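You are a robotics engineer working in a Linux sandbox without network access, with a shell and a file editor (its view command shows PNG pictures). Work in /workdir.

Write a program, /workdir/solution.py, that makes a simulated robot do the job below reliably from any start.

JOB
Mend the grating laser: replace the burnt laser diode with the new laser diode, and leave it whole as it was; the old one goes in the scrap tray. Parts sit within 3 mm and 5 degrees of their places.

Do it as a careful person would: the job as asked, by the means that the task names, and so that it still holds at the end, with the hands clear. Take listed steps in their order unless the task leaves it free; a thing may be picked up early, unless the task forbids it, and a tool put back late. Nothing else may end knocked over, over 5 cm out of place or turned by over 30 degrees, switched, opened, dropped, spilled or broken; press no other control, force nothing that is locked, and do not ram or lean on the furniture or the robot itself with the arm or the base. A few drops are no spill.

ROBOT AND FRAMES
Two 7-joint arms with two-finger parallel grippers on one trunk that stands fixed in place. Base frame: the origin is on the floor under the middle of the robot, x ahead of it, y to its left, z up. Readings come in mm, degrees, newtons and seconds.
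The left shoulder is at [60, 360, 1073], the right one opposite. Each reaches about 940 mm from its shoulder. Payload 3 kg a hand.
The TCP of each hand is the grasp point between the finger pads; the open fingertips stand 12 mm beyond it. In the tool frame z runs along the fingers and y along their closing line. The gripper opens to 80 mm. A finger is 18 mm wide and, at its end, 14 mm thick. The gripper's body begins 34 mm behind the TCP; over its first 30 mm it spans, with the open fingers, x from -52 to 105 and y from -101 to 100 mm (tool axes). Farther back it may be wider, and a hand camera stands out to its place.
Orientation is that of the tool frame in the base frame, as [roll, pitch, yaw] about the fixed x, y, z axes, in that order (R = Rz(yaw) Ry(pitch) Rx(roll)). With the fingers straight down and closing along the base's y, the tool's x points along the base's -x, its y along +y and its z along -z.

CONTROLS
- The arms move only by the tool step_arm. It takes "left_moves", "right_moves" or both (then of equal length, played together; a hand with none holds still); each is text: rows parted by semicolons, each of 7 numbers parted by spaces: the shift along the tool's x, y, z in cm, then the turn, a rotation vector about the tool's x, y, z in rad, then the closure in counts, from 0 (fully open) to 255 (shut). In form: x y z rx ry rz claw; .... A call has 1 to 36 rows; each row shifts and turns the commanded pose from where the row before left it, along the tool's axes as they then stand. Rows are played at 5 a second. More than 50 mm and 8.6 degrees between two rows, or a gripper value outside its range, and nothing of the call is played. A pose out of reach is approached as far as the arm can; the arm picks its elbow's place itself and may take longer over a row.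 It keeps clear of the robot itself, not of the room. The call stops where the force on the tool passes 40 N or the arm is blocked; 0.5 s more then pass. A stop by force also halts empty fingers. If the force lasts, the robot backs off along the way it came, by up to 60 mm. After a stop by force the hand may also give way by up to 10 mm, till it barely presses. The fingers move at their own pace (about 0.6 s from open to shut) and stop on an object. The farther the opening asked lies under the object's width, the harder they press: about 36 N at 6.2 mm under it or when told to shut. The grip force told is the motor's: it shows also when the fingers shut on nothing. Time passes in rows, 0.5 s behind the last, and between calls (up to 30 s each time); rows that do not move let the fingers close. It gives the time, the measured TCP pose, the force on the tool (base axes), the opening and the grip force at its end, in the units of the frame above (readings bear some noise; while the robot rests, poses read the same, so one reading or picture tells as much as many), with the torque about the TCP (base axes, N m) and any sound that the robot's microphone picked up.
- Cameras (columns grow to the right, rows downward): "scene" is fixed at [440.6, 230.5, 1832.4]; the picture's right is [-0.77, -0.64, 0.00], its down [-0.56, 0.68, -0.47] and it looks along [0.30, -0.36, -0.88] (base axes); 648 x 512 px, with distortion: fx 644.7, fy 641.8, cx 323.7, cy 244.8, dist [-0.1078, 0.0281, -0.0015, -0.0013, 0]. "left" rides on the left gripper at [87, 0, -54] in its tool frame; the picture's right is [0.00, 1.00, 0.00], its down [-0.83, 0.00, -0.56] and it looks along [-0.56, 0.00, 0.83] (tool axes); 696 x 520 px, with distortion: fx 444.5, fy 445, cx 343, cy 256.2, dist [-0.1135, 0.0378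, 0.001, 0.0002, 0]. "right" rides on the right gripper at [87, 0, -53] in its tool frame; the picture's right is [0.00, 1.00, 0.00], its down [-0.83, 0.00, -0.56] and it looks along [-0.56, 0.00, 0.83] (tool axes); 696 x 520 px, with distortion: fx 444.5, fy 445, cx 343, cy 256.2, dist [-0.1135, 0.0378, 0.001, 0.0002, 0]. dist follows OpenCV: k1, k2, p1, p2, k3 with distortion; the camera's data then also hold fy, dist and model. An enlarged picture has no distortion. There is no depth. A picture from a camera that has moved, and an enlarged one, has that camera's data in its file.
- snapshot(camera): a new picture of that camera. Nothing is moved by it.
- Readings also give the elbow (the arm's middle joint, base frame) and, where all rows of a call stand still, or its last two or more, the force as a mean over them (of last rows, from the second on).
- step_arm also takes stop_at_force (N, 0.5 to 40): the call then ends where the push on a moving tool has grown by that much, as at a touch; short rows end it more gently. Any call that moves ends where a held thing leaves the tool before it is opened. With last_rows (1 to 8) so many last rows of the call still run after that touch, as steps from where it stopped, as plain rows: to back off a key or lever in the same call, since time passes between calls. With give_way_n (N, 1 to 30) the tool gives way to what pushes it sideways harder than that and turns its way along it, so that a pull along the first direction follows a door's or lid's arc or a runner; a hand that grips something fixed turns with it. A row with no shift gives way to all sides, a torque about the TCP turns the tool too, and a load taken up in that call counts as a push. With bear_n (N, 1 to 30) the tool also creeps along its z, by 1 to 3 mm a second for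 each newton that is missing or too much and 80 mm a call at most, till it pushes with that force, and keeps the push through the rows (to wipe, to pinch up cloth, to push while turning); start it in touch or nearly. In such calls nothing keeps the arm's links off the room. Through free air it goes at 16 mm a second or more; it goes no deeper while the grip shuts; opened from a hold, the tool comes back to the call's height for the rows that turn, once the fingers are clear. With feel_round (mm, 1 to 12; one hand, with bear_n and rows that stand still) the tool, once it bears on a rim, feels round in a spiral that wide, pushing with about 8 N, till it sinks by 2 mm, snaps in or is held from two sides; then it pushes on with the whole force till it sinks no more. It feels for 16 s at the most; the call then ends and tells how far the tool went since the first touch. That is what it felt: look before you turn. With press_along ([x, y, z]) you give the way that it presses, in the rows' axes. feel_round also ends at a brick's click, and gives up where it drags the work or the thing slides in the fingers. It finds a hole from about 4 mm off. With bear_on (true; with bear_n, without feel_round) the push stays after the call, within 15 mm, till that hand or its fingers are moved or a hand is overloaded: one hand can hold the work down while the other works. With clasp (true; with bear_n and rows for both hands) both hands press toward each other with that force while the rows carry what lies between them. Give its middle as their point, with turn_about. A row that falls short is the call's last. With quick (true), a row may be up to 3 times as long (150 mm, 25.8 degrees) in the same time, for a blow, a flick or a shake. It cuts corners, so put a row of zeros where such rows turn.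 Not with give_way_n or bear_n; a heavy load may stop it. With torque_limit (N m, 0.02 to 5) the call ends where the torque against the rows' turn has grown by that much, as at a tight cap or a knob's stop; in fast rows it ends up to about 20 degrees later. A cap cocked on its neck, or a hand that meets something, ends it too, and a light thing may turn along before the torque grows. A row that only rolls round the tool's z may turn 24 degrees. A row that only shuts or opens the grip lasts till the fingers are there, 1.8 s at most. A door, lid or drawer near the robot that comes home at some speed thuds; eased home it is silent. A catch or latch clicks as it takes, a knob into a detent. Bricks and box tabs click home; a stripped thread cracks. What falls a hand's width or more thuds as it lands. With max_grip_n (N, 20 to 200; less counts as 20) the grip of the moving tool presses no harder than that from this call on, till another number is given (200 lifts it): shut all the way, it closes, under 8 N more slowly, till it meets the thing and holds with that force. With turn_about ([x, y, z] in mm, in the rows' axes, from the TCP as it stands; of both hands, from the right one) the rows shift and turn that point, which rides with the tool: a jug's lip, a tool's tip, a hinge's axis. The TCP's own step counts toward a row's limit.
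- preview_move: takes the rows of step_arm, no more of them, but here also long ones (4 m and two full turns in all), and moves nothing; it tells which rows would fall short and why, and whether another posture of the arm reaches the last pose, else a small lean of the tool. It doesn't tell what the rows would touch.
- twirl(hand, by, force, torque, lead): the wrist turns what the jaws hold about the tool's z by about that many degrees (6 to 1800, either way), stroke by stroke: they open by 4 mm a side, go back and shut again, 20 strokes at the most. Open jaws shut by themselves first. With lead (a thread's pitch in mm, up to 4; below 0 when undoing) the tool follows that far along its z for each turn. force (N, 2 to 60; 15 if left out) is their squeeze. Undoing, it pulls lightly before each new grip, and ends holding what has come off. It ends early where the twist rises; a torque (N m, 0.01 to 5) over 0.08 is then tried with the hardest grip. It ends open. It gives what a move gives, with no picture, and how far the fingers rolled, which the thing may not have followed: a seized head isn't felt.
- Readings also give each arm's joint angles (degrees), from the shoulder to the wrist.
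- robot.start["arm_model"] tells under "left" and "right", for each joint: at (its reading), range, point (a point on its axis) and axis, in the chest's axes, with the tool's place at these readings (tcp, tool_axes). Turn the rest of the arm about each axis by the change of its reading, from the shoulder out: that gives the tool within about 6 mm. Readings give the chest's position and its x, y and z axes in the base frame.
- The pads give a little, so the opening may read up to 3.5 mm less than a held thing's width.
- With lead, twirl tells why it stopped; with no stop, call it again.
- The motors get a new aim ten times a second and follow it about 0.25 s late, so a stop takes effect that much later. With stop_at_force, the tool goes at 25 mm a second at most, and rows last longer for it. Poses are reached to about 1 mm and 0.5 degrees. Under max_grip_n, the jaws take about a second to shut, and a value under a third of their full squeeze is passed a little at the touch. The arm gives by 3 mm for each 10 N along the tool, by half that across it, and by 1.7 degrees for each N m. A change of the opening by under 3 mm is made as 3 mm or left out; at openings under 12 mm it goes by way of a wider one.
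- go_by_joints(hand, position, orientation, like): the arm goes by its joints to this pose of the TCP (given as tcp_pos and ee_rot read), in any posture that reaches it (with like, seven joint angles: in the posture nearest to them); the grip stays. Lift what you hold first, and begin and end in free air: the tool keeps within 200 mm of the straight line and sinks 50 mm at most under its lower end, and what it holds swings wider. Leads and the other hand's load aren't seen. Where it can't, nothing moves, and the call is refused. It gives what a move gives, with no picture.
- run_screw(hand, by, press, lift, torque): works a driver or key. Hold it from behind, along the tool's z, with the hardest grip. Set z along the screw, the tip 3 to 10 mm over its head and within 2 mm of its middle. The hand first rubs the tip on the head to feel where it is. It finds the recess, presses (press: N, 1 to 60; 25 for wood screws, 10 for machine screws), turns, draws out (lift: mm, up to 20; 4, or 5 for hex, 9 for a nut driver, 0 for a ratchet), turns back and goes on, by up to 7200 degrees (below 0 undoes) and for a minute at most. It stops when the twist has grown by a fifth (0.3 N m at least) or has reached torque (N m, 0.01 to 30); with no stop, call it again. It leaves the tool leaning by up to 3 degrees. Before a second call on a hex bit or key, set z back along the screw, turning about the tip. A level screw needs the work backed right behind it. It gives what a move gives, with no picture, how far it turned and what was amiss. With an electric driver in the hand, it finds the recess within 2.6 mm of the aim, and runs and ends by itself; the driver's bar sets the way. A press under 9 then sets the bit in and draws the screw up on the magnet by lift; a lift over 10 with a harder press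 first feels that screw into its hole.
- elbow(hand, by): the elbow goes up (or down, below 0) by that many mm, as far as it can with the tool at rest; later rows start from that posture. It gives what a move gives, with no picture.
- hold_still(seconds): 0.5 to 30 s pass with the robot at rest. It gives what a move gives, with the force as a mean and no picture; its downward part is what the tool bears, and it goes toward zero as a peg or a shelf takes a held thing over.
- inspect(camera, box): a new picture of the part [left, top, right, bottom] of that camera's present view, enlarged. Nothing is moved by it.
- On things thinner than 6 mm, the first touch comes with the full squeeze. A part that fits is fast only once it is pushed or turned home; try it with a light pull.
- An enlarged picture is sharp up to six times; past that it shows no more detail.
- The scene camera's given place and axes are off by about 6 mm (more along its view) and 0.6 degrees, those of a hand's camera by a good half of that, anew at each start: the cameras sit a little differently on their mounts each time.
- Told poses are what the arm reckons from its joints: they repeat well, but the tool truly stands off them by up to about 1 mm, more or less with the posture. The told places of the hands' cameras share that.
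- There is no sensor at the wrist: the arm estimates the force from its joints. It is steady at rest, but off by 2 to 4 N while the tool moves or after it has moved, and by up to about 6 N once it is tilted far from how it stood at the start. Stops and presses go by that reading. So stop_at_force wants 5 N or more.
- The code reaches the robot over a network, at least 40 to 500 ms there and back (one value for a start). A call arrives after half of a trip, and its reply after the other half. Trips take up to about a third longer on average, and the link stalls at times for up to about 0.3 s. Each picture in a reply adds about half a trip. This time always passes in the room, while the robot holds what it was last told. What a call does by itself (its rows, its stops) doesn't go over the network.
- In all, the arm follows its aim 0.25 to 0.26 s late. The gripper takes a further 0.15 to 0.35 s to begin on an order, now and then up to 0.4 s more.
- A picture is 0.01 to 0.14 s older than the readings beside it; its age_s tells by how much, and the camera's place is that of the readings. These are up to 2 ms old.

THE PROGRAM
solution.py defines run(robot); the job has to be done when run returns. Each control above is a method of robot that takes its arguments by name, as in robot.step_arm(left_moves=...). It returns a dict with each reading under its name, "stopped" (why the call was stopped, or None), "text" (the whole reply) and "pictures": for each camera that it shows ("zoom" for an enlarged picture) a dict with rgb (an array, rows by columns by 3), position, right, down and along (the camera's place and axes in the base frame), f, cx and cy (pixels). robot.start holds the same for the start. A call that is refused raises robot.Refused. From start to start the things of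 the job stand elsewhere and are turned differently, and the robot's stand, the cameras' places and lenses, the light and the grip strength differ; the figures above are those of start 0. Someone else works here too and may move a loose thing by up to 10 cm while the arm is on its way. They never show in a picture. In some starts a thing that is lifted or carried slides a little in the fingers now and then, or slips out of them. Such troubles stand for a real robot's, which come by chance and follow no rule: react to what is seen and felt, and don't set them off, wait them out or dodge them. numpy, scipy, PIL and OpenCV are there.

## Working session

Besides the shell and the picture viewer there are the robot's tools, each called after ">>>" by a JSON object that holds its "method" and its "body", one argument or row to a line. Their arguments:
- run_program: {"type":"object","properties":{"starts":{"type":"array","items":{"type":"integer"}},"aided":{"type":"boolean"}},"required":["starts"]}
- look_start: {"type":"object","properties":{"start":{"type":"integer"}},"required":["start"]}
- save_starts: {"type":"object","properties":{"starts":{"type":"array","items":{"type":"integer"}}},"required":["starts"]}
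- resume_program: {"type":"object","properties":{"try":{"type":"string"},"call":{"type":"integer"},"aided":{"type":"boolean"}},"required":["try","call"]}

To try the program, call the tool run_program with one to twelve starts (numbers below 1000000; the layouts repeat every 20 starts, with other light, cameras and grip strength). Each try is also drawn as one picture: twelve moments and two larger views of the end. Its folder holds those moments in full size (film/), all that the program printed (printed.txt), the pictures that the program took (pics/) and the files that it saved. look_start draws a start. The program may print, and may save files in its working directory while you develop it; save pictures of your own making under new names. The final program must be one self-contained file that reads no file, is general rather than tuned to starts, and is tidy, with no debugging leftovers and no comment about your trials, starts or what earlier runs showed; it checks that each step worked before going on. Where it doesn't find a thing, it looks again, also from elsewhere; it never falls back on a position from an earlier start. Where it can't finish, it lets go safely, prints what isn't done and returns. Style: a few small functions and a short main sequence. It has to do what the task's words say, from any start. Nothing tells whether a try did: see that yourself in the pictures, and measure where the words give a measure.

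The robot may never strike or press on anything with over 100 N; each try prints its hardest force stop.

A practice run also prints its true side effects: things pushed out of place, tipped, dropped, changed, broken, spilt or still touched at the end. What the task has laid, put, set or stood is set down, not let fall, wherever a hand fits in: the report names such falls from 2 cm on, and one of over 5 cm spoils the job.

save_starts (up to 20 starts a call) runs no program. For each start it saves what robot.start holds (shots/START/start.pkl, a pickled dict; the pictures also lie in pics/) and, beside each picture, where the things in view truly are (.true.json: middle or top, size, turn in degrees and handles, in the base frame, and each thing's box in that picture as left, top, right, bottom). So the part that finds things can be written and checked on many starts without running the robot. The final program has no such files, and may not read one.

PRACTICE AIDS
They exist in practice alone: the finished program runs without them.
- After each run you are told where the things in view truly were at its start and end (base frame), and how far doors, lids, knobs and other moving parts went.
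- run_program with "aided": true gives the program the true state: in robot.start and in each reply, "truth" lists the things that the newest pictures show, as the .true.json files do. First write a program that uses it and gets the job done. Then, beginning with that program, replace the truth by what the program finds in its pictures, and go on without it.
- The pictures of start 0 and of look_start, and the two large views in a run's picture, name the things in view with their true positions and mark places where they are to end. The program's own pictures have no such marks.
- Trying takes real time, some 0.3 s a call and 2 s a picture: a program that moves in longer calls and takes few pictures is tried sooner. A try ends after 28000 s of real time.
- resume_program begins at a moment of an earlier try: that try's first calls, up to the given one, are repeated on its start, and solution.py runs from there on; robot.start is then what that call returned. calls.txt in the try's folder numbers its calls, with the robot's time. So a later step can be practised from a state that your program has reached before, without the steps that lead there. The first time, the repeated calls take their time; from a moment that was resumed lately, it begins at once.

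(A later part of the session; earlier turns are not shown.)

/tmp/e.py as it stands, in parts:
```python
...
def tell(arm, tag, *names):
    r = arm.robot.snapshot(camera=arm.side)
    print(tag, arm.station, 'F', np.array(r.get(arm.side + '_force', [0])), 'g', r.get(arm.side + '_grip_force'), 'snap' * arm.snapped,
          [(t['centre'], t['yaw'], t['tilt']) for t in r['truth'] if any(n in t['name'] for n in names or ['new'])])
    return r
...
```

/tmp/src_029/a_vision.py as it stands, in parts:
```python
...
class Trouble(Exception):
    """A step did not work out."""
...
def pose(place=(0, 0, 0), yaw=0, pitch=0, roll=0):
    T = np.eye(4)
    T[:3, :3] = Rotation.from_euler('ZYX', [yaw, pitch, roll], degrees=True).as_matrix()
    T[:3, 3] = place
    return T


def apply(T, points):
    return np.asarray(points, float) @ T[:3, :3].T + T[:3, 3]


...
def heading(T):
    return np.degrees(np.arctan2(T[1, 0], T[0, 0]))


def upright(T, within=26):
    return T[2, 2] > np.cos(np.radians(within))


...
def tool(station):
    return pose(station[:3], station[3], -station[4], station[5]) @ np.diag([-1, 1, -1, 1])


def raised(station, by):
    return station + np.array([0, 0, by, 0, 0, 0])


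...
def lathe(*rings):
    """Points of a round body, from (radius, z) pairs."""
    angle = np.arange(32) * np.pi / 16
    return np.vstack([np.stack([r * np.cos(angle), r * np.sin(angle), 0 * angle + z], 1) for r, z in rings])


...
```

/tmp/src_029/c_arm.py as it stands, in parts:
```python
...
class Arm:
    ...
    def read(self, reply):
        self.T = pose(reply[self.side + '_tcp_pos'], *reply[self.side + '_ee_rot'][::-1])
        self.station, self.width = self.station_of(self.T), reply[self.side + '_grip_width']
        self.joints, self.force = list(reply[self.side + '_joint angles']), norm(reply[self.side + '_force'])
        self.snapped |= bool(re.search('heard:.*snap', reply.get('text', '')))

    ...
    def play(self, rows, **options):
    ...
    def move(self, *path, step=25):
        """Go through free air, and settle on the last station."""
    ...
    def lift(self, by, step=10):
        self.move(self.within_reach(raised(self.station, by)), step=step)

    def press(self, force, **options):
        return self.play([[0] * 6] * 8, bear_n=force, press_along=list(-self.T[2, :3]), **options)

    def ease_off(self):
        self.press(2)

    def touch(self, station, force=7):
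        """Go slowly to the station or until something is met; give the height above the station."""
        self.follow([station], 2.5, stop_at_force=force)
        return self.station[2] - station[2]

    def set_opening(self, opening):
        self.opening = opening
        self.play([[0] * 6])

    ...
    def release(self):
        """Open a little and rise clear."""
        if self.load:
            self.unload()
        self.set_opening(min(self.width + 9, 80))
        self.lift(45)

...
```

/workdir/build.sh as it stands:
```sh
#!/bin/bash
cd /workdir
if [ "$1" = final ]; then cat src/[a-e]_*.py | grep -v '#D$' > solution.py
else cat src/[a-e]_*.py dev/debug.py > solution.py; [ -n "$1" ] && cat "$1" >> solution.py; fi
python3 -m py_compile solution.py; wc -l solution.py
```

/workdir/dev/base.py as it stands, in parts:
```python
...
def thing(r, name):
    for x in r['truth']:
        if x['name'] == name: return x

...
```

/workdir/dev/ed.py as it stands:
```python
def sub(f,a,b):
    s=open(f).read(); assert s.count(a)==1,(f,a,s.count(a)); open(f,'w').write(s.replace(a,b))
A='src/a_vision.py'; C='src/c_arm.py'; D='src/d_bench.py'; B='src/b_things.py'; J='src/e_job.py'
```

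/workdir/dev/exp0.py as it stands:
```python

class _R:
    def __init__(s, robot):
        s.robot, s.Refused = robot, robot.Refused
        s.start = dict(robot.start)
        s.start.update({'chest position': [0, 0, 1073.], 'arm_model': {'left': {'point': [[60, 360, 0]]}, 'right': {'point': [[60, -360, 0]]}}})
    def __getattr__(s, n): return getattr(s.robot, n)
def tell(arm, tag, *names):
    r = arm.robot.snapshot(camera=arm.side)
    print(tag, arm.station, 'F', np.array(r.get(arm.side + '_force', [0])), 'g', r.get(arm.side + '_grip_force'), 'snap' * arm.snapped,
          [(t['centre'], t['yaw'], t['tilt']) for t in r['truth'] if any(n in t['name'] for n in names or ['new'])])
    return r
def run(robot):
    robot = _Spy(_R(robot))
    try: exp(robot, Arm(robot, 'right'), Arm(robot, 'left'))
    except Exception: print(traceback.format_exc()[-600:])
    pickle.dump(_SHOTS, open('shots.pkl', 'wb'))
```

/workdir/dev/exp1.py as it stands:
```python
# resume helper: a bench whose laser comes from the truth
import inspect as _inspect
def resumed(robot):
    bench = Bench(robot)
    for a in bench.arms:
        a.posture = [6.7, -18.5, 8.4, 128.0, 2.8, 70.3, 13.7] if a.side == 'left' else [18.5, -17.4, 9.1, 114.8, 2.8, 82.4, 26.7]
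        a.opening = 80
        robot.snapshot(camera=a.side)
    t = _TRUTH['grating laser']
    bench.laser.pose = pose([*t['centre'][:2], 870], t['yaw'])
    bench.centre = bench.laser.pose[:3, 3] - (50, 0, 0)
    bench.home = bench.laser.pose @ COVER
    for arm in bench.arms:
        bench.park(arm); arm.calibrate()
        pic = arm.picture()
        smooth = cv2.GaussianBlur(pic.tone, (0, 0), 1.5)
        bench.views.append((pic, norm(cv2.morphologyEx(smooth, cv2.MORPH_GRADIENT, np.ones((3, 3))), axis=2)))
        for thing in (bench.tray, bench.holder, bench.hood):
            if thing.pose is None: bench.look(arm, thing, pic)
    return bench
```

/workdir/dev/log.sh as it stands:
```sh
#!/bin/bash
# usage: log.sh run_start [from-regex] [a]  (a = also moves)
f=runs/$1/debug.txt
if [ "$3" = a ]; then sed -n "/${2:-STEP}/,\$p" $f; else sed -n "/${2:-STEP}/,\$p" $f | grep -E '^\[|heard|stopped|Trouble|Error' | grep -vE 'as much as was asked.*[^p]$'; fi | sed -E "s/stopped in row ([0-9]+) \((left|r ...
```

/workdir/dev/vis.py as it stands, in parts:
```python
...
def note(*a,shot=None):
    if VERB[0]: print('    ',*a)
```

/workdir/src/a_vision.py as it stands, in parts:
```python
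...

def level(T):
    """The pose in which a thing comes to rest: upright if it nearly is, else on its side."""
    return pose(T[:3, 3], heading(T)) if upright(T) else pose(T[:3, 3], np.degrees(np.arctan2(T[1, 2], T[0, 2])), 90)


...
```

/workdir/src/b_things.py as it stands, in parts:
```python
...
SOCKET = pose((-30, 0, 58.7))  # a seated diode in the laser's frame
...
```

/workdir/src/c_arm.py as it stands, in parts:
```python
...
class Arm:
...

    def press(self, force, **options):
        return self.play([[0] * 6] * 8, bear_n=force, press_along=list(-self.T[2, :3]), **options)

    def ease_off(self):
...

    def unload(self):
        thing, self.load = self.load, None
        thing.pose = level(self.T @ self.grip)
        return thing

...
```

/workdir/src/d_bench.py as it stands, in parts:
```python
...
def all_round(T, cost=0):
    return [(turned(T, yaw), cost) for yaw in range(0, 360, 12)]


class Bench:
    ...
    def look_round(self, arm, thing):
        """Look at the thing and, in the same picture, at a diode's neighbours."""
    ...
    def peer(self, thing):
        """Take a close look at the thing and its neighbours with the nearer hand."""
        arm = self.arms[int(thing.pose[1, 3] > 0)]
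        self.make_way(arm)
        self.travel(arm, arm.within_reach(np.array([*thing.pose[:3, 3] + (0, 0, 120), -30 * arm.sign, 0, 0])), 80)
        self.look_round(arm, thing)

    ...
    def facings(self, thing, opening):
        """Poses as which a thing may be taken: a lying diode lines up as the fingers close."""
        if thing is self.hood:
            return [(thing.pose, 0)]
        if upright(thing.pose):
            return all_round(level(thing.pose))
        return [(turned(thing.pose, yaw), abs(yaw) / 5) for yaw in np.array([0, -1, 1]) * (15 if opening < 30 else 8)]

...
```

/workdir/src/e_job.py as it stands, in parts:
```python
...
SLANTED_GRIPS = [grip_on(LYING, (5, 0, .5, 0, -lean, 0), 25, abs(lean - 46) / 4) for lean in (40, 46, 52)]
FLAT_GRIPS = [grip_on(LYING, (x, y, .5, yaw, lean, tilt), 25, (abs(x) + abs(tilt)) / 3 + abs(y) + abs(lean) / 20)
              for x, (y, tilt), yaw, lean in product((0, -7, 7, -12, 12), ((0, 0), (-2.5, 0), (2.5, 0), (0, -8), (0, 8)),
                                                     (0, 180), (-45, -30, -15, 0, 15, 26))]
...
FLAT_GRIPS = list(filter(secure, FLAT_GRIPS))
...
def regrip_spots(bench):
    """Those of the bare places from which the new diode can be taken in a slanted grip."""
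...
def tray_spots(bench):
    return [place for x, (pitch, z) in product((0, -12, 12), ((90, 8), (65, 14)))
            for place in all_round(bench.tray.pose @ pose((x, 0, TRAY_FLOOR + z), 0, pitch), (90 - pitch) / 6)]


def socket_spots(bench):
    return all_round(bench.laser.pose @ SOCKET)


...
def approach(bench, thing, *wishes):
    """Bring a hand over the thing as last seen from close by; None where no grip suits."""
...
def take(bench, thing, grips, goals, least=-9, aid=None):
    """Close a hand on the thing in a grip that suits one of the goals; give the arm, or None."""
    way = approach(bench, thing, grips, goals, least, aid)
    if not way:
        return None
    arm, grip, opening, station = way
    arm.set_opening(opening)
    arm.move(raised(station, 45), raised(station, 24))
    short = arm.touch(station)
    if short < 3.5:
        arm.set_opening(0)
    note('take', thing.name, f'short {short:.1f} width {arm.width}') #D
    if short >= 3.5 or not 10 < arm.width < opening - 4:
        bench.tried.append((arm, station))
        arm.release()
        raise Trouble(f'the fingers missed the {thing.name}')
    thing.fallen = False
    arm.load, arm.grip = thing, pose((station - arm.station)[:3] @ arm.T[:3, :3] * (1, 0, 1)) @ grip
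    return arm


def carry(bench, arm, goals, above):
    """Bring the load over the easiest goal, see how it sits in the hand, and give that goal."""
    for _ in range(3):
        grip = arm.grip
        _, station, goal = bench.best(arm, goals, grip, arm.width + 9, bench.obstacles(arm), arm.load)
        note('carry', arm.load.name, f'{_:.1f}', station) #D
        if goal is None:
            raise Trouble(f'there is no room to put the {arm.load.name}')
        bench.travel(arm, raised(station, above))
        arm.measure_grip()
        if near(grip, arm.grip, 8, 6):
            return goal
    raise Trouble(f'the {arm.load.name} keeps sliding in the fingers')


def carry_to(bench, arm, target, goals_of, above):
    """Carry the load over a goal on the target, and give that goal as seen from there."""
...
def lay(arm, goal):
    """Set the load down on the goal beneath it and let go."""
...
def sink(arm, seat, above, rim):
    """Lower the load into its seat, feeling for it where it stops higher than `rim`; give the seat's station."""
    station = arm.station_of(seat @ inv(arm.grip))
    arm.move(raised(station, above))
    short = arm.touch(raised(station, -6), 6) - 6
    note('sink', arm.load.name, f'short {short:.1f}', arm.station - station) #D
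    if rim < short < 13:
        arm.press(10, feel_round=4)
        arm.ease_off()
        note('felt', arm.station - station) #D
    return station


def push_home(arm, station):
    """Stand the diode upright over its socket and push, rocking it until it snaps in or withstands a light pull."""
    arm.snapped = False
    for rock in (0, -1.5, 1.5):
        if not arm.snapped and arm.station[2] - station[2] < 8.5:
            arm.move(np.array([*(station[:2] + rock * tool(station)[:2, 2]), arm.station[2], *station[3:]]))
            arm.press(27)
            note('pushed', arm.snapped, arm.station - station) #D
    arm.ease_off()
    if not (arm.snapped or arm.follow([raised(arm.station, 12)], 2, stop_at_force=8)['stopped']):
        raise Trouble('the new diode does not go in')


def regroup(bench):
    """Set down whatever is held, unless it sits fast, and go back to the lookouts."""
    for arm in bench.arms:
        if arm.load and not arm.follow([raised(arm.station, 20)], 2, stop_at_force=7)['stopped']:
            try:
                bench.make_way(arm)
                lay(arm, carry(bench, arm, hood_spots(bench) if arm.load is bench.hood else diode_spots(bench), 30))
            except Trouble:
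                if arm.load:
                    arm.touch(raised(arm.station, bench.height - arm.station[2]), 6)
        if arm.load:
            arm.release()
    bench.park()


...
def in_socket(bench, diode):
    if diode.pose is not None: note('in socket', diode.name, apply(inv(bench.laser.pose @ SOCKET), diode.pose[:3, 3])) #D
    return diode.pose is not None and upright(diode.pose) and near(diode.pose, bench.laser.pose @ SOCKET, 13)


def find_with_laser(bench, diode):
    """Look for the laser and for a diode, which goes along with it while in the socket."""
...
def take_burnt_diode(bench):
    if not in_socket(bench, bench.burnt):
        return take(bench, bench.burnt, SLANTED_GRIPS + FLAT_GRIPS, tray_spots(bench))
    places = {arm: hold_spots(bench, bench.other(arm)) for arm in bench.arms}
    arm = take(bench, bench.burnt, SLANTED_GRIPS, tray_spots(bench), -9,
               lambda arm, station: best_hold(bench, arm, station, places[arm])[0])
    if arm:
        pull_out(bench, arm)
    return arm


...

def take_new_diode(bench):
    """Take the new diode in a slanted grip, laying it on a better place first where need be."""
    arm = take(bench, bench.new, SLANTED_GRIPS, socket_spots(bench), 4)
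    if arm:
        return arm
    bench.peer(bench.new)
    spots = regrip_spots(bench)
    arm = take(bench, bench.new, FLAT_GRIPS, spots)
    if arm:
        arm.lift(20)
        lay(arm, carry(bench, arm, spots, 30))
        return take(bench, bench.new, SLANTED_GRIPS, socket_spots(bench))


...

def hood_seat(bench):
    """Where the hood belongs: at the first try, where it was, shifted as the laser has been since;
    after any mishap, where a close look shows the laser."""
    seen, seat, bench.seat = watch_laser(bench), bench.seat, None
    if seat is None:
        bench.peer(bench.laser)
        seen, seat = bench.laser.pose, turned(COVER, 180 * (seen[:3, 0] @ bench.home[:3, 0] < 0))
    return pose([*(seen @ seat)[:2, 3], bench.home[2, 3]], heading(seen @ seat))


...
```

```bash
cd /workdir && cat > /tmp/p.py <<'EOF'
exec(open('dev/ed.py').read())
# ---- a diode on its head
sub(A, '''def level(T):
    """The pose in which a thing comes to rest: upright if it nearly is, else on its side."""
    return pose(T[:3, 3], heading(T)) if upright(T) else pose(T[:3, 3], np.degrees(np.arctan2(T[1, 2], T[0, 2])), 90)
''', '''def on_end(T):
    return upright(T) or upright(-T)


def level(T):
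    """The pose in which a thing comes to rest: on one end if it nearly is, else on its side."""
    if on_end(T):
        return pose(T[:3, 3], heading(T), roll=180 * upright(-T))
    return pose(T[:3, 3], np.degrees(np.arctan2(T[1, 2], T[0, 2])), 90)
''')
sub(D, """        if upright(thing.pose):
            return all_round(level(thing.pose))""", """        if on_end(thing.pose):
            return all_round(level(thing.pose))""")
# ---- arm
sub(C, """    def press(self, force, **options):
        return self.play([[0] * 6] * 8, bear_n=force, press_along=list(-self.T[2, :3]), **options)
""", """    def press(self, force, radius=0, **options):
        \"\"\"Push straight down, going round a level circle of this radius meanwhile.\"\"\"
        circle = lathe((radius / 10, 0))[::4] @ self.T[:3, :3]
        rows = np.pad(np.diff(circle, axis=0, prepend=0, append=0), ((0, 0), (0, 3)))
        return self.play(rows, bear_n=force, press_along=list(-self.T[2, :3]), **options)
""")
sub(C, """    def unload(self):
""", """    def grasp(self):
        \"\"\"Shut in small steps: at full pace the fingers would flick a light thing against its neighbours.\"\"\"
        for opening in (*(self.opening - 3.2 * np.arange(1, 4)), 0):
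            self.set_opening(opening)

    def unload(self):
""")
# ---- handling
sub(J, """    if short < 3.5:
        arm.set_opening(0)
""", """    if short < 3.5:
        arm.grasp()
""")
sub(J, """def carry(bench, arm, goals, above):
""", """def pick(bench, thing, grips, goals, least=-9):
    \"\"\"Take a loose thing and lift it; it is put back if it slides meanwhile. Give the arm, or None.\"\"\"
    arm = take(bench, thing, grips, goals, least)
    if arm:
        width, station = arm.width, arm.station
        arm.lift(20)
        if abs(arm.width - width) > .8:
            thing.fallen = True
            arm.touch(station, 6)
            arm.release()
            raise Trouble(f'the {thing.name} slid in the fingers')
    return arm


def carry(bench, arm, goals, above):
""")
sub(J, "    if rim < short < 13:", "    if rim < short < 16:")
s = open(J).read()
a, b = s.index('def push_home('), s.index('def regroup(')
s = s[:a] + '''def push_home(arm, force, radii):
    """Push down, wiggling ever wider against the friction, until the diode is heard to snap in."""
    for radius in radii:
        if not arm.snapped:
            arm.press(force, radius)
            note('pushed', force, radius, arm.snapped) #D
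    arm.ease_off()


''' + s[b:]
a, b = s.index('def take_new_diode('), s.index('def hood_seat(')
s = s[:a] + '''def pick_new_diode(bench):
    """Pick the new diode up in a slanted grip, laying it on a better place first where need be."""
    arm = pick(bench, bench.new, SLANTED_GRIPS, socket_spots(bench), 4)
    if arm:
        return arm
    bench.peer(bench.new)
    spots = regrip_spots(bench)
    arm = pick(bench, bench.new, FLAT_GRIPS, spots)
    if arm:
        lay(arm, carry(bench, arm, spots, 30))
        return pick(bench, bench.new, SLANTED_GRIPS, socket_spots(bench))


def insert_new_diode(bench):
    """Put the pin into the socket, push as hard as the grip allows and let go; give the arm."""
    arm = pick_new_diode(bench)
    if not arm:
        raise Trouble('the new diode is out of reach')
    station = sink(arm, carry_to(bench, arm, bench.laser, socket_spots, 45), 16, 7.5)
    push_home(arm, 24, (0, 1.5))
    note('inserted', arm.station - station) #D
    if not arm.snapped and arm.station[2] - station[2] > 7.5:
        raise Trouble('the new diode does not go in')
    arm.release()
    return arm


def press_new_diode(bench):
    """Press on the diode's head with the lowest edge of the shut fingertips; give the arm."""
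    way = approach(bench, bench.new, SLANTED_GRIPS, socket_spots(bench), -9)
    if not (way and in_socket(bench, bench.new)):
        raise Trouble('the new diode cannot be pressed home')
    arm, _, _, station = way
    station[:3] += apply(bench.new.pose, (0, 0, 12.4)) - apply(tool(station), (8 * np.sign(station[4]), 0, 11))
    arm.set_opening(0)
    arm.move(raised(station, 30), raised(station, 12))
    short = arm.touch(raised(station, -8)) - 8
    note('thumb', f'short {short:.1f}', station) #D
    if abs(short) < 7:
        push_home(arm, 30, range(4))
    arm.lift(30)
    return arm


def fit_new_diode(bench):
    """fitting the new diode"""
    diode, laser = bench.new, bench.laser
    find_with_laser(bench, diode)
    arm = None if in_socket(bench, diode) else insert_new_diode(bench)
    if not (arm and arm.snapped):
        arm = press_new_diode(bench)
    if bench.look_round(arm, diode):
        home = in_socket(bench, diode) and (arm.snapped or (diode.pose - laser.pose @ SOCKET)[2, 3] < 1.5)
    else:
        home = arm.snapped
    if not home:
        raise Trouble('the new diode is not home')


''' + s[b:]
open(J, 'w').write(s)
sub(J, "        return take(bench, bench.burnt, SLANTED_GRIPS + FLAT_GRIPS, tray_spots(bench))", "        return pick(bench, bench.burnt, SLANTED_GRIPS + FLAT_GRIPS, tray_spots(bench))")
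EOF
python3 /tmp/p.py && cat > /tmp/e1.py <<'EOF'
def exp(robot, r, l):
    l.opening = 0
    l.press(16); l.ease_off(); l.release(); tell(l, 'released', 'new')
    bench = resumed(robot)
    bench.new.pose = bench.laser.pose @ SOCKET
    try: fit_new_diode(bench)
    finally:
        for a in bench.arms: tell(a, 'end', 'new', 'grating')
EOF
cat dev/exp0.py dev/exp1.py /tmp/e1.py > /tmp/e.py; ./build.sh /tmp/e.py
```

```text
1340 solution.py
```

>>> {"method": "resume_program", "body": {
  "try": "032_start111",
  "call": 130,
  "aided": true
}}

```text
start 111: the program ran to its end; ended at 303 s after 41 calls; force stops 0; side effects: none; picture: runs/041_start111/film.png
truly, at the start (base frame, mm): grating laser middle [766.0, 10.0, 895.0], turned -97.0 degrees; laser hood middle [765.0, 10.0, 932.0], turned -97.0 degrees; new laser diode middle [656.0, 16.0, 878.0], turned -22.0 degrees; ecdl scrap top [573.0, 30.0, 874.0], turned 140.0 degrees; ball driver middle [647.0, 313.0, 881.0], turned 80.0 degrees; diode holder middle [590.0, 118.0, 879.0], turned -90.0 degrees; scrap tray middle [573.0, 30.0, 881.0], turned 140.0 degrees; white lint-free cloth middle [732.0, -198.0, 871.0], its own corners [[615.0, -329.0, 874.0], [854.0, -317.0, 871.0], [844.0, -75.0, 871.0], [605.0, -87.0, 871.0]], 100% lying open
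truly, at the end (base frame, mm): grating laser middle [766.0, 10.0, 895.0], turned -97.0 degrees; laser hood middle [764.0, -200.0, 909.0], turned -97.0 degrees; new laser diode middle [770.0, 39.0, 924.0], turned 140.0 degrees; burnt laser diode middle [572.0, 30.0, 882.0], turned -177.0 degrees; ecdl scrap top [573.0, 30.0, 874.0], turned 140.0 degrees; diode holder middle [590.0, 118.0, 879.0], turned -90.0 degrees; scrap tray middle [573.0, 30.0, 881.0], turned 140.0 degrees; laser leaflet middle [969.0, -86.0, 1003.0], turned -94.0 degrees; white lint-free cloth middle [732.0, -198.0, 871.0], its own corners [[615.0, -329.0, 874.0], [854.0, -317.0, 871.0], [844.0, -75.0, 871.0], [605.0, -87.0, 871.0]], 100% lying open; ball driver middle [647.0, 313.0, 881.0], turned 80.0 degrees; top tool cabinet drawer middle [732.0, -140.0, 744.0], slid to 0.0 (shut 0.0, open 445.0); cap middle [970.0, 300.0, 999.0], turned 0.0 degrees; lab bottle middle [970.0, 300.0, 938.0], turned 0.0 degrees; second tool cabinet drawer middle [732.0, -140.0, 609.0], slid to 0.0 (shut 0.0, open 445.0)
truly, parts that move: top tool cabinet drawer slides from 0 (shut) to 445 (open) mm: 0 at the start, 0 to 0 on the way, 0 at the end; second tool cabinet drawer slides from 0 (shut) to 445 (open) mm: 0 at the start, 0 to 0 on the way, 0 at the end
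released [766.   46.  982.4 -60.9  50.   -0.1] F [0] g None  [([770.0, 39.0, 928.0], 140.0, 2)]
end [ 511.9 -540.5 1183.8   30.3    0.2   -0.3] F [0] g None  [([766.0, 10.0, 895.0], -97.0, 0), ([770.0, 39.0, 924.0], 140.0, 0)]
end [767.5  39.7 984.8 -38.4  44.    0.3] F [0] g None snap [([766.0, 10.0, 895.0], -97.0, 0), ([770.0, 39.0, 924.0], 140.0, 0)]
```

```bash
cd /workdir && d=$(ls -d runs/*_start111 | tail -1); W=190 dev/log.sh $(basename $d) "way new" a | tail -28
```

```text
[24] way new diode left 10.6 [770. 47.8 934.6 -36. 44. 0. ] 25 79 
 <25> r t 275.9 n 15 [511.9 -540.5 1183.8] [-179.7 0.2 -149.7] F [-0.3 -1.8 0.6] w 79.9 J [-4 -14 -16 117 -4 76 -49] 
 <26> l t 280.6 n 20 [769.7 47.7 994. ] [-179.6 43.9 144.5] F [1.2 -0.3 -2. ] w 79.9 J [13 33 14 101 25 4 -38] 
[28] look left new diode 0.72 0.60 [768.9 38.8 932.8] yaw -98.3 ERR [-1.1 -0.2 -0.2] ty 140.0 tilt 2 s09
[29] look left laser 0.70 0.69 [764.8 9.5 869.1] yaw -97.2 ERR [-1.2 -0.5 -0.9] ty -97.0 s10
[30] way new diode left 13.8 [763.1 43.3 937.8 -38.3 44. 0. ] 25 86 
[30] in socket new diode [0.4 0.4 5. ] 
 <31> l t 286.9 n 1 [769.7 47.7 994. ] [-179.6 43.9 144.5] F [1.2 -0.4 -2.2] w 0.0 J [13 33 14 101 25 4 -38] 
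 <32> l t 288.3 n 4 [767.7 40.5 970.6] [179.9 43.9 141.2] F [2. 1.3 -3.2] w 0.0 J [10 36 19 100 25 3 -42] 
 <33> l t 290.5 n 8 [767.8 39.7 961. ] [179.7 44.1 141.6] F [2.2 1. -1. ] w 0.0 J [10 37 19 100 25 2 -42] sf7 TOUCH7 
[33] thumb short 2.4 [767.4 39.9 958.6 -38.3 44. 0. ] 
 <34> l t 292.9 n 9 [767.7 38.7 956.2] [179.1 45.4 141.2] F [-1.8 0.4 30.1] w 0.0 J [9 38 21 100 25 -1 -43] {'bear_n': 30} heard: snap
[34] pushed 30 0 True 
 <35> l t 295.4 n 9 [767.9 38.7 956.3] [179.7 44.3 141.6] F [3.2 -1.2 2.2] w 0.0 J [10 38 19 100 24 1 -42] {'bear_n': 2} 
 <36> l t 297.2 n 6 [767.5 39.7 984.8] [179.7 44. 141.6] F [-0.7 0.4 -1.4] w 0.0 J [11 34 17 101 24 4 -40] 
[38] look left new diode 0.74 0.53 [767.2 40.3 928. ] yaw -92.1 ERR [-2.8 1.3 -1. ] ty 140.0 s11
[39] look left laser 0.67 0.73 [764.9 9.5 868.8] yaw -97.2 ERR [-1.1 -0.5 -1.2] ty -97.0 s12
[39] in socket new diode [-0.9 -1.5 0.5] 
```

```bash
cd /workdir && cat build.sh && ls src runs | tail -60 && wc -l src/*.py
```

```text
#!/bin/bash
cd /workdir
if [ "$1" = final ]; then cat src/[a-e]_*.py | grep -v '#D$' > solution.py
else cat src/[a-e]_*.py dev/debug.py > solution.py; [ -n "$1" ] && cat "$1" >> solution.py; fi
python3 -m py_compile solution.py; wc -l solution.py
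026_start41
026_start42
026_start44
026_start45
026_start46
027_start47
027_start48
027_start49
027_start50
027_start51
027_start52
027_start53
028_start43
028_start49
028_start54
028_start55
028_start56
028_start57
028_start58
028_start59
029_start60
029_start61
029_start62
029_start63
029_start64
029_start65
029_start66
029_start67
029_start68
029_start78
030_start62
031_start62
032_start109
032_start110
032_start111
032_start112
032_start113
032_start114
032_start115
032_start116
032_start117
032_start119
032_start122
032_start138
033_start117
034_start117
035_start117
036_start119
037_start111
038_start111
039_start111
040_start111
041_start111

src:
a_vision.py
b_things.py
c_arm.py
d_bench.py
e_job.py
  277 src/a_vision.py
   78 src/b_things.py
  196 src/c_arm.py
  234 src/d_bench.py
  459 src/e_job.py
 1244 total
```

```bash
cd /workdir && cat src/a_*.py src/b_*.py
```

```text
"""Mend the grating laser: hood off, burnt diode into the scrap tray, new diode in, hood on.

Lengths are mm and angles degrees. A pose is a 4 x 4 matrix. A station is a hand's pose as
[x, y, z, yaw, lean, tilt]: all angles zero is fingers down with the camera towards the robot,
and a positive lean lowers the camera.
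"""
import copy
import re
from contextlib import suppress
from itertools import product

import cv2
import numpy as np
from numpy.linalg import inv, norm
from scipy.spatial.distance import cdist
from scipy.spatial.transform import Rotation


class Trouble(Exception):
    """A step did not work out."""


# ---------------------------------------------------------------- geometry

def pose(place=(0, 0, 0), yaw=0, pitch=0, roll=0):
    T = np.eye(4)
    T[:3, :3] = Rotation.from_euler('ZYX', [yaw, pitch, roll], degrees=True).as_matrix()
    T[:3, 3] = place
    return T


def apply(T, points):
    return np.asarray(points, float) @ T[:3, :3].T + T[:3, 3]


def nudge(T, motion):
    """T shifted along, and turned on the spot about, the base's x, y and z."""
    N = pose(T[:3, 3] + motion[:3], *motion[:2:-1])
    N[:3, :3] = N[:3, :3] @ T[:3, :3]
    return N


def turned(T, yaw):
    return nudge(T, np.array([0, 0, 0, 0, 0, yaw]))


def heading(T):
    return np.degrees(np.arctan2(T[1, 0], T[0, 0]))


def upright(T, within=26):
    return T[2, 2] > np.cos(np.radians(within))


def on_end(T):
    return upright(T) or upright(-T)


def level(T):
    """The pose in which a thing comes to rest: on one end if it nearly is, else on its side."""
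    if on_end(T):
        return pose(T[:3, 3], heading(T), roll=180 * upright(-T))
    return pose(T[:3, 3], np.degrees(np.arctan2(T[1, 2], T[0, 2])), 90)


def near(A, B, distance, angle=180):
    return all(np.less_equal(apart(A, B), (distance, angle)))


def apart(A, B):
    """Distance and angle between two poses."""
    return norm(A[:3, 3] - B[:3, 3]), np.degrees(Rotation.from_matrix((inv(A) @ B)[:3, :3]).magnitude())


def tool(station):
    return pose(station[:3], station[3], -station[4], station[5]) @ np.diag([-1, 1, -1, 1])


def raised(station, by):
    return station + np.array([0, 0, by, 0, 0, 0])


def between(a, b, step=25):
    """Stations from a (left out) to b, a row apart."""
    return np.linspace(a, b, int(max(norm((b - a)[:3]) / step, norm((b - a)[3:]) / 6)) + 2)[1:]


def grid(*axes):
    return np.stack(np.meshgrid(*axes, indexing='ij'), -1).reshape(-1, len(axes)).astype(float)


def prism(x, y, z, cut=0.):
    """Corners of a box whose upright edges are chamfered."""
    inset = np.array([cut, -cut])
    return np.vstack([grid(x + inset, y, z), grid(x, y + inset, z)])


def lathe(*rings):
    """Points of a round body, from (radius, z) pairs."""
    angle = np.arange(32) * np.pi / 16
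    return np.vstack([np.stack([r * np.cos(angle), r * np.sin(angle), 0 * angle + z], 1) for r, z in rings])


def shell(boxes, step=5):
    """Points on the faces of boxes, each given as its x, y and z ranges."""
    points = [grid(*[np.linspace(a, b, int((b - a) / step) + 2) for a, b in box]) for box in boxes]
    return np.vstack([p[(p[:, :, None] == box).any((1, 2))] for p, box in zip(points, boxes)])


def gap(T, boxes, points):
    """Least distance from boxes at pose T to points; negative where a point is inside."""
    local, low, high = T[:3, :3].T @ points.T - (T[:3, 3] @ T[:3, :3])[:, None], boxes[..., :1], boxes[..., 1:]
    local = local.compress(((local > low.min(0) - 15) & (local < high.max(0) + 15)).all(0), axis=1)
    out = np.maximum(low - local, local - high)
    return (norm(np.maximum(out, 0), axis=1) + np.minimum(out.max(1), 0)).min(initial=15)


def lowest(T, boxes):
    return T[2, 3] + (boxes * T[2, :3, None]).min(2).sum(1).min()


# ---------------------------------------------------------------- pictures

# Ranges of log(red / green), log(blue / green) and log brightness, relative to the bare bench.
COLOURS = {
    'teal': ((-9, -.3), (-.3, .4), (-9, 9)),
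    'blue': ((-9, -.15), (.45, 9), (-9, 9)),
    'red': ((.55, 9), (-.15, 9), (-9, 9)),
    'copper': ((.33, 9), (-9, -.2), (-9, 9)),
    'brass': ((.1, .5), (-9, -.35), (-9, 9)),
    'black': ((-.3, .35), (-.4, .4), (-9, -.45)),
    'slate': ((-.2, .03), (.02, .4), (-9, -.2)),
}


class Picture:
    """An undistorted picture with its camera."""

    def __init__(self, data, white=None, offset=(0, 0, 0)):
        self.K = np.array([[data['f'], 0, data['cx']], [0, data.get('fy', data['f']), data['cy']], [0, 0, 1]])
        self.axes = np.array([data['right'], data['down'], data['along']])
        self.place = data['position'] + np.dot(offset, self.axes)
        self.lens = np.array(data.get('dist', [0] * 5), float)
        self.rgb = cv2.undistort(data['rgb'], self.K, self.lens).astype(np.float32)
        self.size = np.array(self.rgb.shape[1::-1])
        log = np.log(cv2.GaussianBlur(self.rgb, (0, 0), .8) + 6)
        self.tone = np.stack([log[..., 0] - log[..., 1], log[..., 2] - log[..., 1], log.mean(2)], -1)
        self.white = np.median(self.tone, (0, 1)) if white is None else white
        self.masks = {}

    def within(self, T):
        """The same picture with its camera told in the frame T."""
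        pic = copy.copy(self)
        pic.place, pic.axes = apply(inv(T), self.place), self.axes @ T[:3, :3]
        return pic

    def project(self, points):
        v = (points - self.place) @ self.axes.T @ self.K.T
        return v[..., :2] / np.maximum(v[..., 2:], 1)

    def scale(self, point):
        return self.K[0, 0] / norm(point - self.place)

    def mask(self, colour):
        if colour not in self.masks:
            low, high = np.transpose(COLOURS[colour]) + self.white
            self.masks[colour] = ((self.tone > low) & (self.tone < high)).all(2).astype(np.float32)
        return self.masks[colour]

    def at(self, image, points, outside=0):
        """The image's values where the points show."""
        uv = np.round(self.project(points)).astype(int)
        seen = np.clip(uv, 0, self.size - 1)
        return np.where((seen == uv).all(-1), image[seen[..., 1], seen[..., 0]], outside)


def sample(image, uv):
    return cv2.remap(image, uv.astype(np.float32), None, cv2.INTER_LINEAR, borderMode=cv2.BORDER_REPLICATE)


def outline(pic, model, T):
    """Yield colour, model points and outward normals along the silhouette of each convex part.
    It is left out where it runs into a part of the same colour, unless it is that of a flat top."""
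    pixels = [pic.project(apply(T, points)).astype(np.float32) for _, points in model]
    hulls = [cv2.convexHull(uv, returnPoints=False)[:, 0] for uv in pixels]
    for i, (colour, points) in enumerate(model):
        ring = np.append(hulls[i], hulls[i][0])
        step = np.diff(pixels[i][ring], axis=0)
        length = np.append(0, norm(step, axis=1).cumsum())
        at = np.linspace(0, length[-1], int(np.clip(length[-1] / 3, 8, 200)), endpoint=False) + .1
        edge = np.clip(np.searchsorted(length, at) - 1, 0, len(step) - 1)
        own = np.stack([np.interp(at, length, c) for c in points[ring].T], 1)
        normal = step[edge][:, ::-1] * [1, -1] / np.maximum(np.diff(length)[edge, None], 1e-6)
        uv = pic.project(apply(T, own))
        keep = ((uv > 4) & (uv < pic.size - 5)).all(1)
        for j, (other, _) in enumerate(model):
            if j != i and other == colour and np.ptp(points[:, 2]):
                keep &= [cv2.pointPolygonTest(pixels[j][hulls[j]], tuple(q), False) < 0 for q in uv + 3 * normal]
        if keep.any():
            yield colour, own[keep], normal[keep]


def match(pic, model, T, reach):
    """Seek each outline point's edge within `reach` pixels. Give rows of model point, pixel and
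    normal, and the number of points tried."""
    rows, count = [np.zeros((0, 7))], 0
    offsets = np.arange(-reach - 4, reach + 5)
    for colour, own, normal in outline(pic, model, T):
        lines = pic.project(apply(T, own))[:, None] + offsets[:, None] * normal[:, None]
        rgb, mask = sample(pic.rgb, lines), sample(pic.mask(colour), lines)
        slope = norm(rgb[:, 2:] - rgb[:, :-2], axis=2)
        (inner, outer), sides = [(v[:, 1:-7] + v[:, 2:-6], v[:, 7:-1] + v[:, 8:]) for v in (mask, rgb)]
        least = 6 + .1 * rgb[:, 4:-4].mean(2)
        sharp, contrast = slope[:, 3:-3] > least, norm(sides[0] - sides[1], axis=2) > 3 * least
        worth = np.where((inner - outer > .8) & contrast, 1, .2 * (sharp & (inner > 1)))
        score = worth * slope[:, 3:-3] / (1 + np.abs(offsets[4:-4]) / reach)
        best = score.argmax(1)
        weight = np.take_along_axis(slope, best[:, None] + np.arange(1, 6), 1) ** 2 + 1e-6
        pixel = lines[np.arange(len(own)), best + 4] + normal * (weight @ np.arange(-2, 3) / weight.sum(1))[:, None]
        rows.append(np.hstack([own, pixel, normal])[score.max(1) > 0])
        behind_tray = (sample(pic.mask('red'), lines).mean(1) > .9) & (colour != 'red')
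        count += len(own) * (1 - min(behind_tray.mean(), .3))
    return np.vstack(rows), count


def fit(pic, model, seed, play, reach=5.):
    """Fit a model's outline to the picture; `play` is the seed's doubt along and about x, y and z.
    Give the share of the outline that lies on edges, and the pose."""
    def misses(q):
        uv = pic.project(apply(nudge(seed, q * play), rows[:, :3]))
        return ((uv - rows[:, 3:5]) * rows[:, 5:]).sum(1) / scale

    scale, q = pic.scale(seed[:3, 3]), np.zeros(6)
    for mm in np.geomspace(reach, .4, 8):
        rows, count = match(pic, model, nudge(seed, q * play), int(mm * scale + 3))
        if len(rows) < 12:
            return 0, seed
        for _ in range(2):
            miss = misses(q)
            slope = np.array([misses(q + d) - miss for d in 1e-3 * np.eye(6)]) / 1e-3
            weight = (.04 + .3 / scale) ** -2 / len(rows) / (1 + (miss / (mm / 1.5 + .5 / scale)) ** 2) ** 2
            q = q - np.linalg.solve(slope * weight @ slope.T + np.eye(6), slope * weight @ miss + q)
    return np.sum(np.abs(misses(q)) < .25 + 1 / scale) / max(count, 40), nudge(seed, q * play)


def fits(pic, model, seeds, play, reach):
    """The fits from several seeds, the best first."""
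    return sorted((fit(pic, model, seed, play, reach) for seed in seeds), key=lambda f: -f[0])


def likeness(pic, model, T, shifts):
    """For each shift of T, how well the model's colours fill its outline and stop at it."""
    score = 0
    for colour, points in model:
        centre, sides = points.mean(0), np.diag(np.ptp(points, axis=0) / 2)[:2]
        spokes = np.vstack([points[::1 + len(points) // 20] - centre] + 2 * [sides, -sides])
        for size, weight in ((.5, .5), (.85, 1), (1.3, -1)):
            score += weight * pic.at(pic.mask(colour), apply(T, centre + size * spokes) + shifts[:, None]).mean(1)
    return score


def guesses(pic, model, rest, span, count):
    """The likeliest poses of a model that lies like `rest`, but shifted within `span` and turned anyhow."""
    colour, points = model[0]
    size, middle = np.ptp(points, axis=0), apply(rest, points.mean(0))
    cells = middle + grid(*[np.arange(-s, s, size.min() / 8) for s in span], [0])
    cells = cells[pic.at(cv2.blur(pic.mask(colour), (5, 5)), cells) > .5]
    cells = cells[::1 + len(cells) // 3000]
    yaws = np.arange(0, 360, 12)
    starts = [pose(yaw=yaw) @ pose(-middle) @ rest for yaw in yaws]
    scores = np.array([likeness(pic, model, T, cells) for T in starts])
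    for _ in range(count):
        if scores.max(initial=0) < .5:
            return
        turn, cell = np.unravel_index(scores.argmax(), scores.shape)
        yield from (turned(pose(cells[cell]) @ starts[turn], yaw) for yaw in (0, -18, 18))
        scores[np.ix_((yaws - yaws[turn] + 30) % 180 < 60, norm(cells - cells[cell], axis=1) < .6 * size.max())] = 0


# ---------------------------------------------------------------- things

class Thing:
    """`model` is its coloured convex parts, `boxes` its bulk, `rests` the poses in which it may lie
    relative to the bench top, `tumbles` those after a fall, `play` the doubt of a pose, `proof` the
    share of its outline that has to be seen where it is expected and elsewhere, and `rises` the
    heights by which a fit may come out too low."""

    def __init__(self, name, model, boxes, rests=(np.eye(4),), tumbles=(), play=(8, 8, 2, 0, 0, 10), proof=(.36, .5), rises=()):
        self.name, self.model, self.rests, self.tumbles, self.proof = name, model, rests, tumbles, proof
        self.play, self.boxes, self.rises = np.array(play), np.array(boxes, float), rises
        self.points = shell(self.boxes)
        self.pose, self.fallen = None, False

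    def bulk(self):
        return apply(self.pose, self.points)

    def proof_at(self, T):
        if self.fallen:
            return self.proof[1] - .05
        return self.proof[self.pose is None or not near(T, self.pose, 15)]

    def variants(self, T):
        """Poses for which T may have been mistaken: a little aside, higher or, of a diode, end for end."""
        poses = [T] + [T @ pose((0, 0, z)) for z in self.rises if upright(T)]
        poses += [T @ pose((0, 0, z), roll=180) for z in (0, -10) if self.name.endswith('diode') and not upright(T)]
        return [pose(shift) @ S for S in poses for shift in grid((0, -6, 6), (0, -6, 6), [0])]


PLATE = 30  # heights above the bench
LEDGE = 24
TRAY_FLOOR = 4
COVER = pose((0, 0, LEDGE))  # the closed hood in the laser's frame
SOCKET = pose((-30, 0, 58.7))  # a seated diode in the laser's frame
LYING = pose((0, 0, 8), 0, 90)  # a diode on the bench, its pin towards -x


def make_diode(name, colour):
    body, pin = lathe((8, -12.5), (8, 11.1), (7, 12.4)), lathe((4.5, -12.5), (4.5, -21.6), (3.5, -22.6))
    tumbles = [pose((0, 0, z), 0, pitch) @ LYING for z, pitch in product((8, 38), (-25, 0, 25))]
    tumbles += [pose((0, 0, z + lift), 0, pitch) for z in (0, PLATE) for lift, pitch in ((22.5, 0), (12.5, 180))]
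    return Thing(name, [('brass', pin), (colour, body)], [[(-8, 8), (-8, 8), (-22.5, 12.5)]],
                 [pose((0, 0, z)) @ LYING for z in (0, PLATE)], tumbles, (5, 5, 2, 0, 0, 10), (.39, .61), (5, 10))


def make_hood():
    handle = np.vstack([prism((-25.5, 25.5), (-6.8, 6.8), (57, 75.5), 1.5), prism((-24, 24), (-5.3, 5.3), (77,))])
    body, top = prism((-63.2, 63.2), (-39.2, 39.2), (0, 56.3), .4), prism((-63, 63), (-39, 39), (56.4,), .4)
    tumbles = [pose((0, 0, 20), 0, pitch, roll) for pitch, roll in product((0, 18), (0, -25, 25))] + [pose((0, 0, 39), roll=90)]
    return Thing('hood', [('teal', body), ('teal', top), ('black', handle)],
                 [[(-64, 64), (-40, 40), (0, 57)], [(-26, 26), (-7, 7), (57, 77)]],
                 [pose((0, 0, z)) for z in (0, LEDGE)], tumbles, (8, 8, 5, 4, 4, 10))


def make_laser():
    block = [('copper', prism((-44, -16), (-14, 14), z, 2)) for z in ((30, 46), (46,))]
    barrel = lathe((5.4, -16), (5.4, -9))[:, ::-1] + (0, 0, 37.2)
    mount = pose((35.7, 5.2, 0), 45)
    grating = apply(mount, prism((-5.9, 5.9), (-10.9, 10.9), (30, 50)))
    laser = Thing('laser', block + [('black', barrel), ('black', grating)],
                  [[(-66, 66), (-42, 42), (0, 24)], [(-60, 60), (-36, 36), (24, 30)], [(-44, -16), (-14, 14), (30, 46)],
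                   [(-16, -9), (-6, 6), (30, 43)], [(-56, -48), (24, 32), (30, 34)], [(48, 56), (-32, -24), (30, 34)]],
                  rises=[3])
    laser.points = np.vstack([laser.points, apply(mount, shell([[(-6, 6), (-11, 11), (30, 50)], [(6, 16), (2, 9), (34, 46)]]))])
    return laser


def make_tray():
    return Thing('scrap tray', [('red', prism((-45, 45), (-35, 35), (1, 21), 5))],
                 [[(x - 2, x + 2), (-35, 35), (0, 22)] for x in (-43, 43)] +
                 [[(-45, 45), (y - 2, y + 2), (0, 22)] for y in (-33, 33)])


def make_holder():
    return Thing('diode holder', [('slate', prism((-19, 19), (-36, 36), z, 2)) for z in ((0, 18), (18,))],
                 [[(-19, 19), (-36, 36), (0, 18)]])
```

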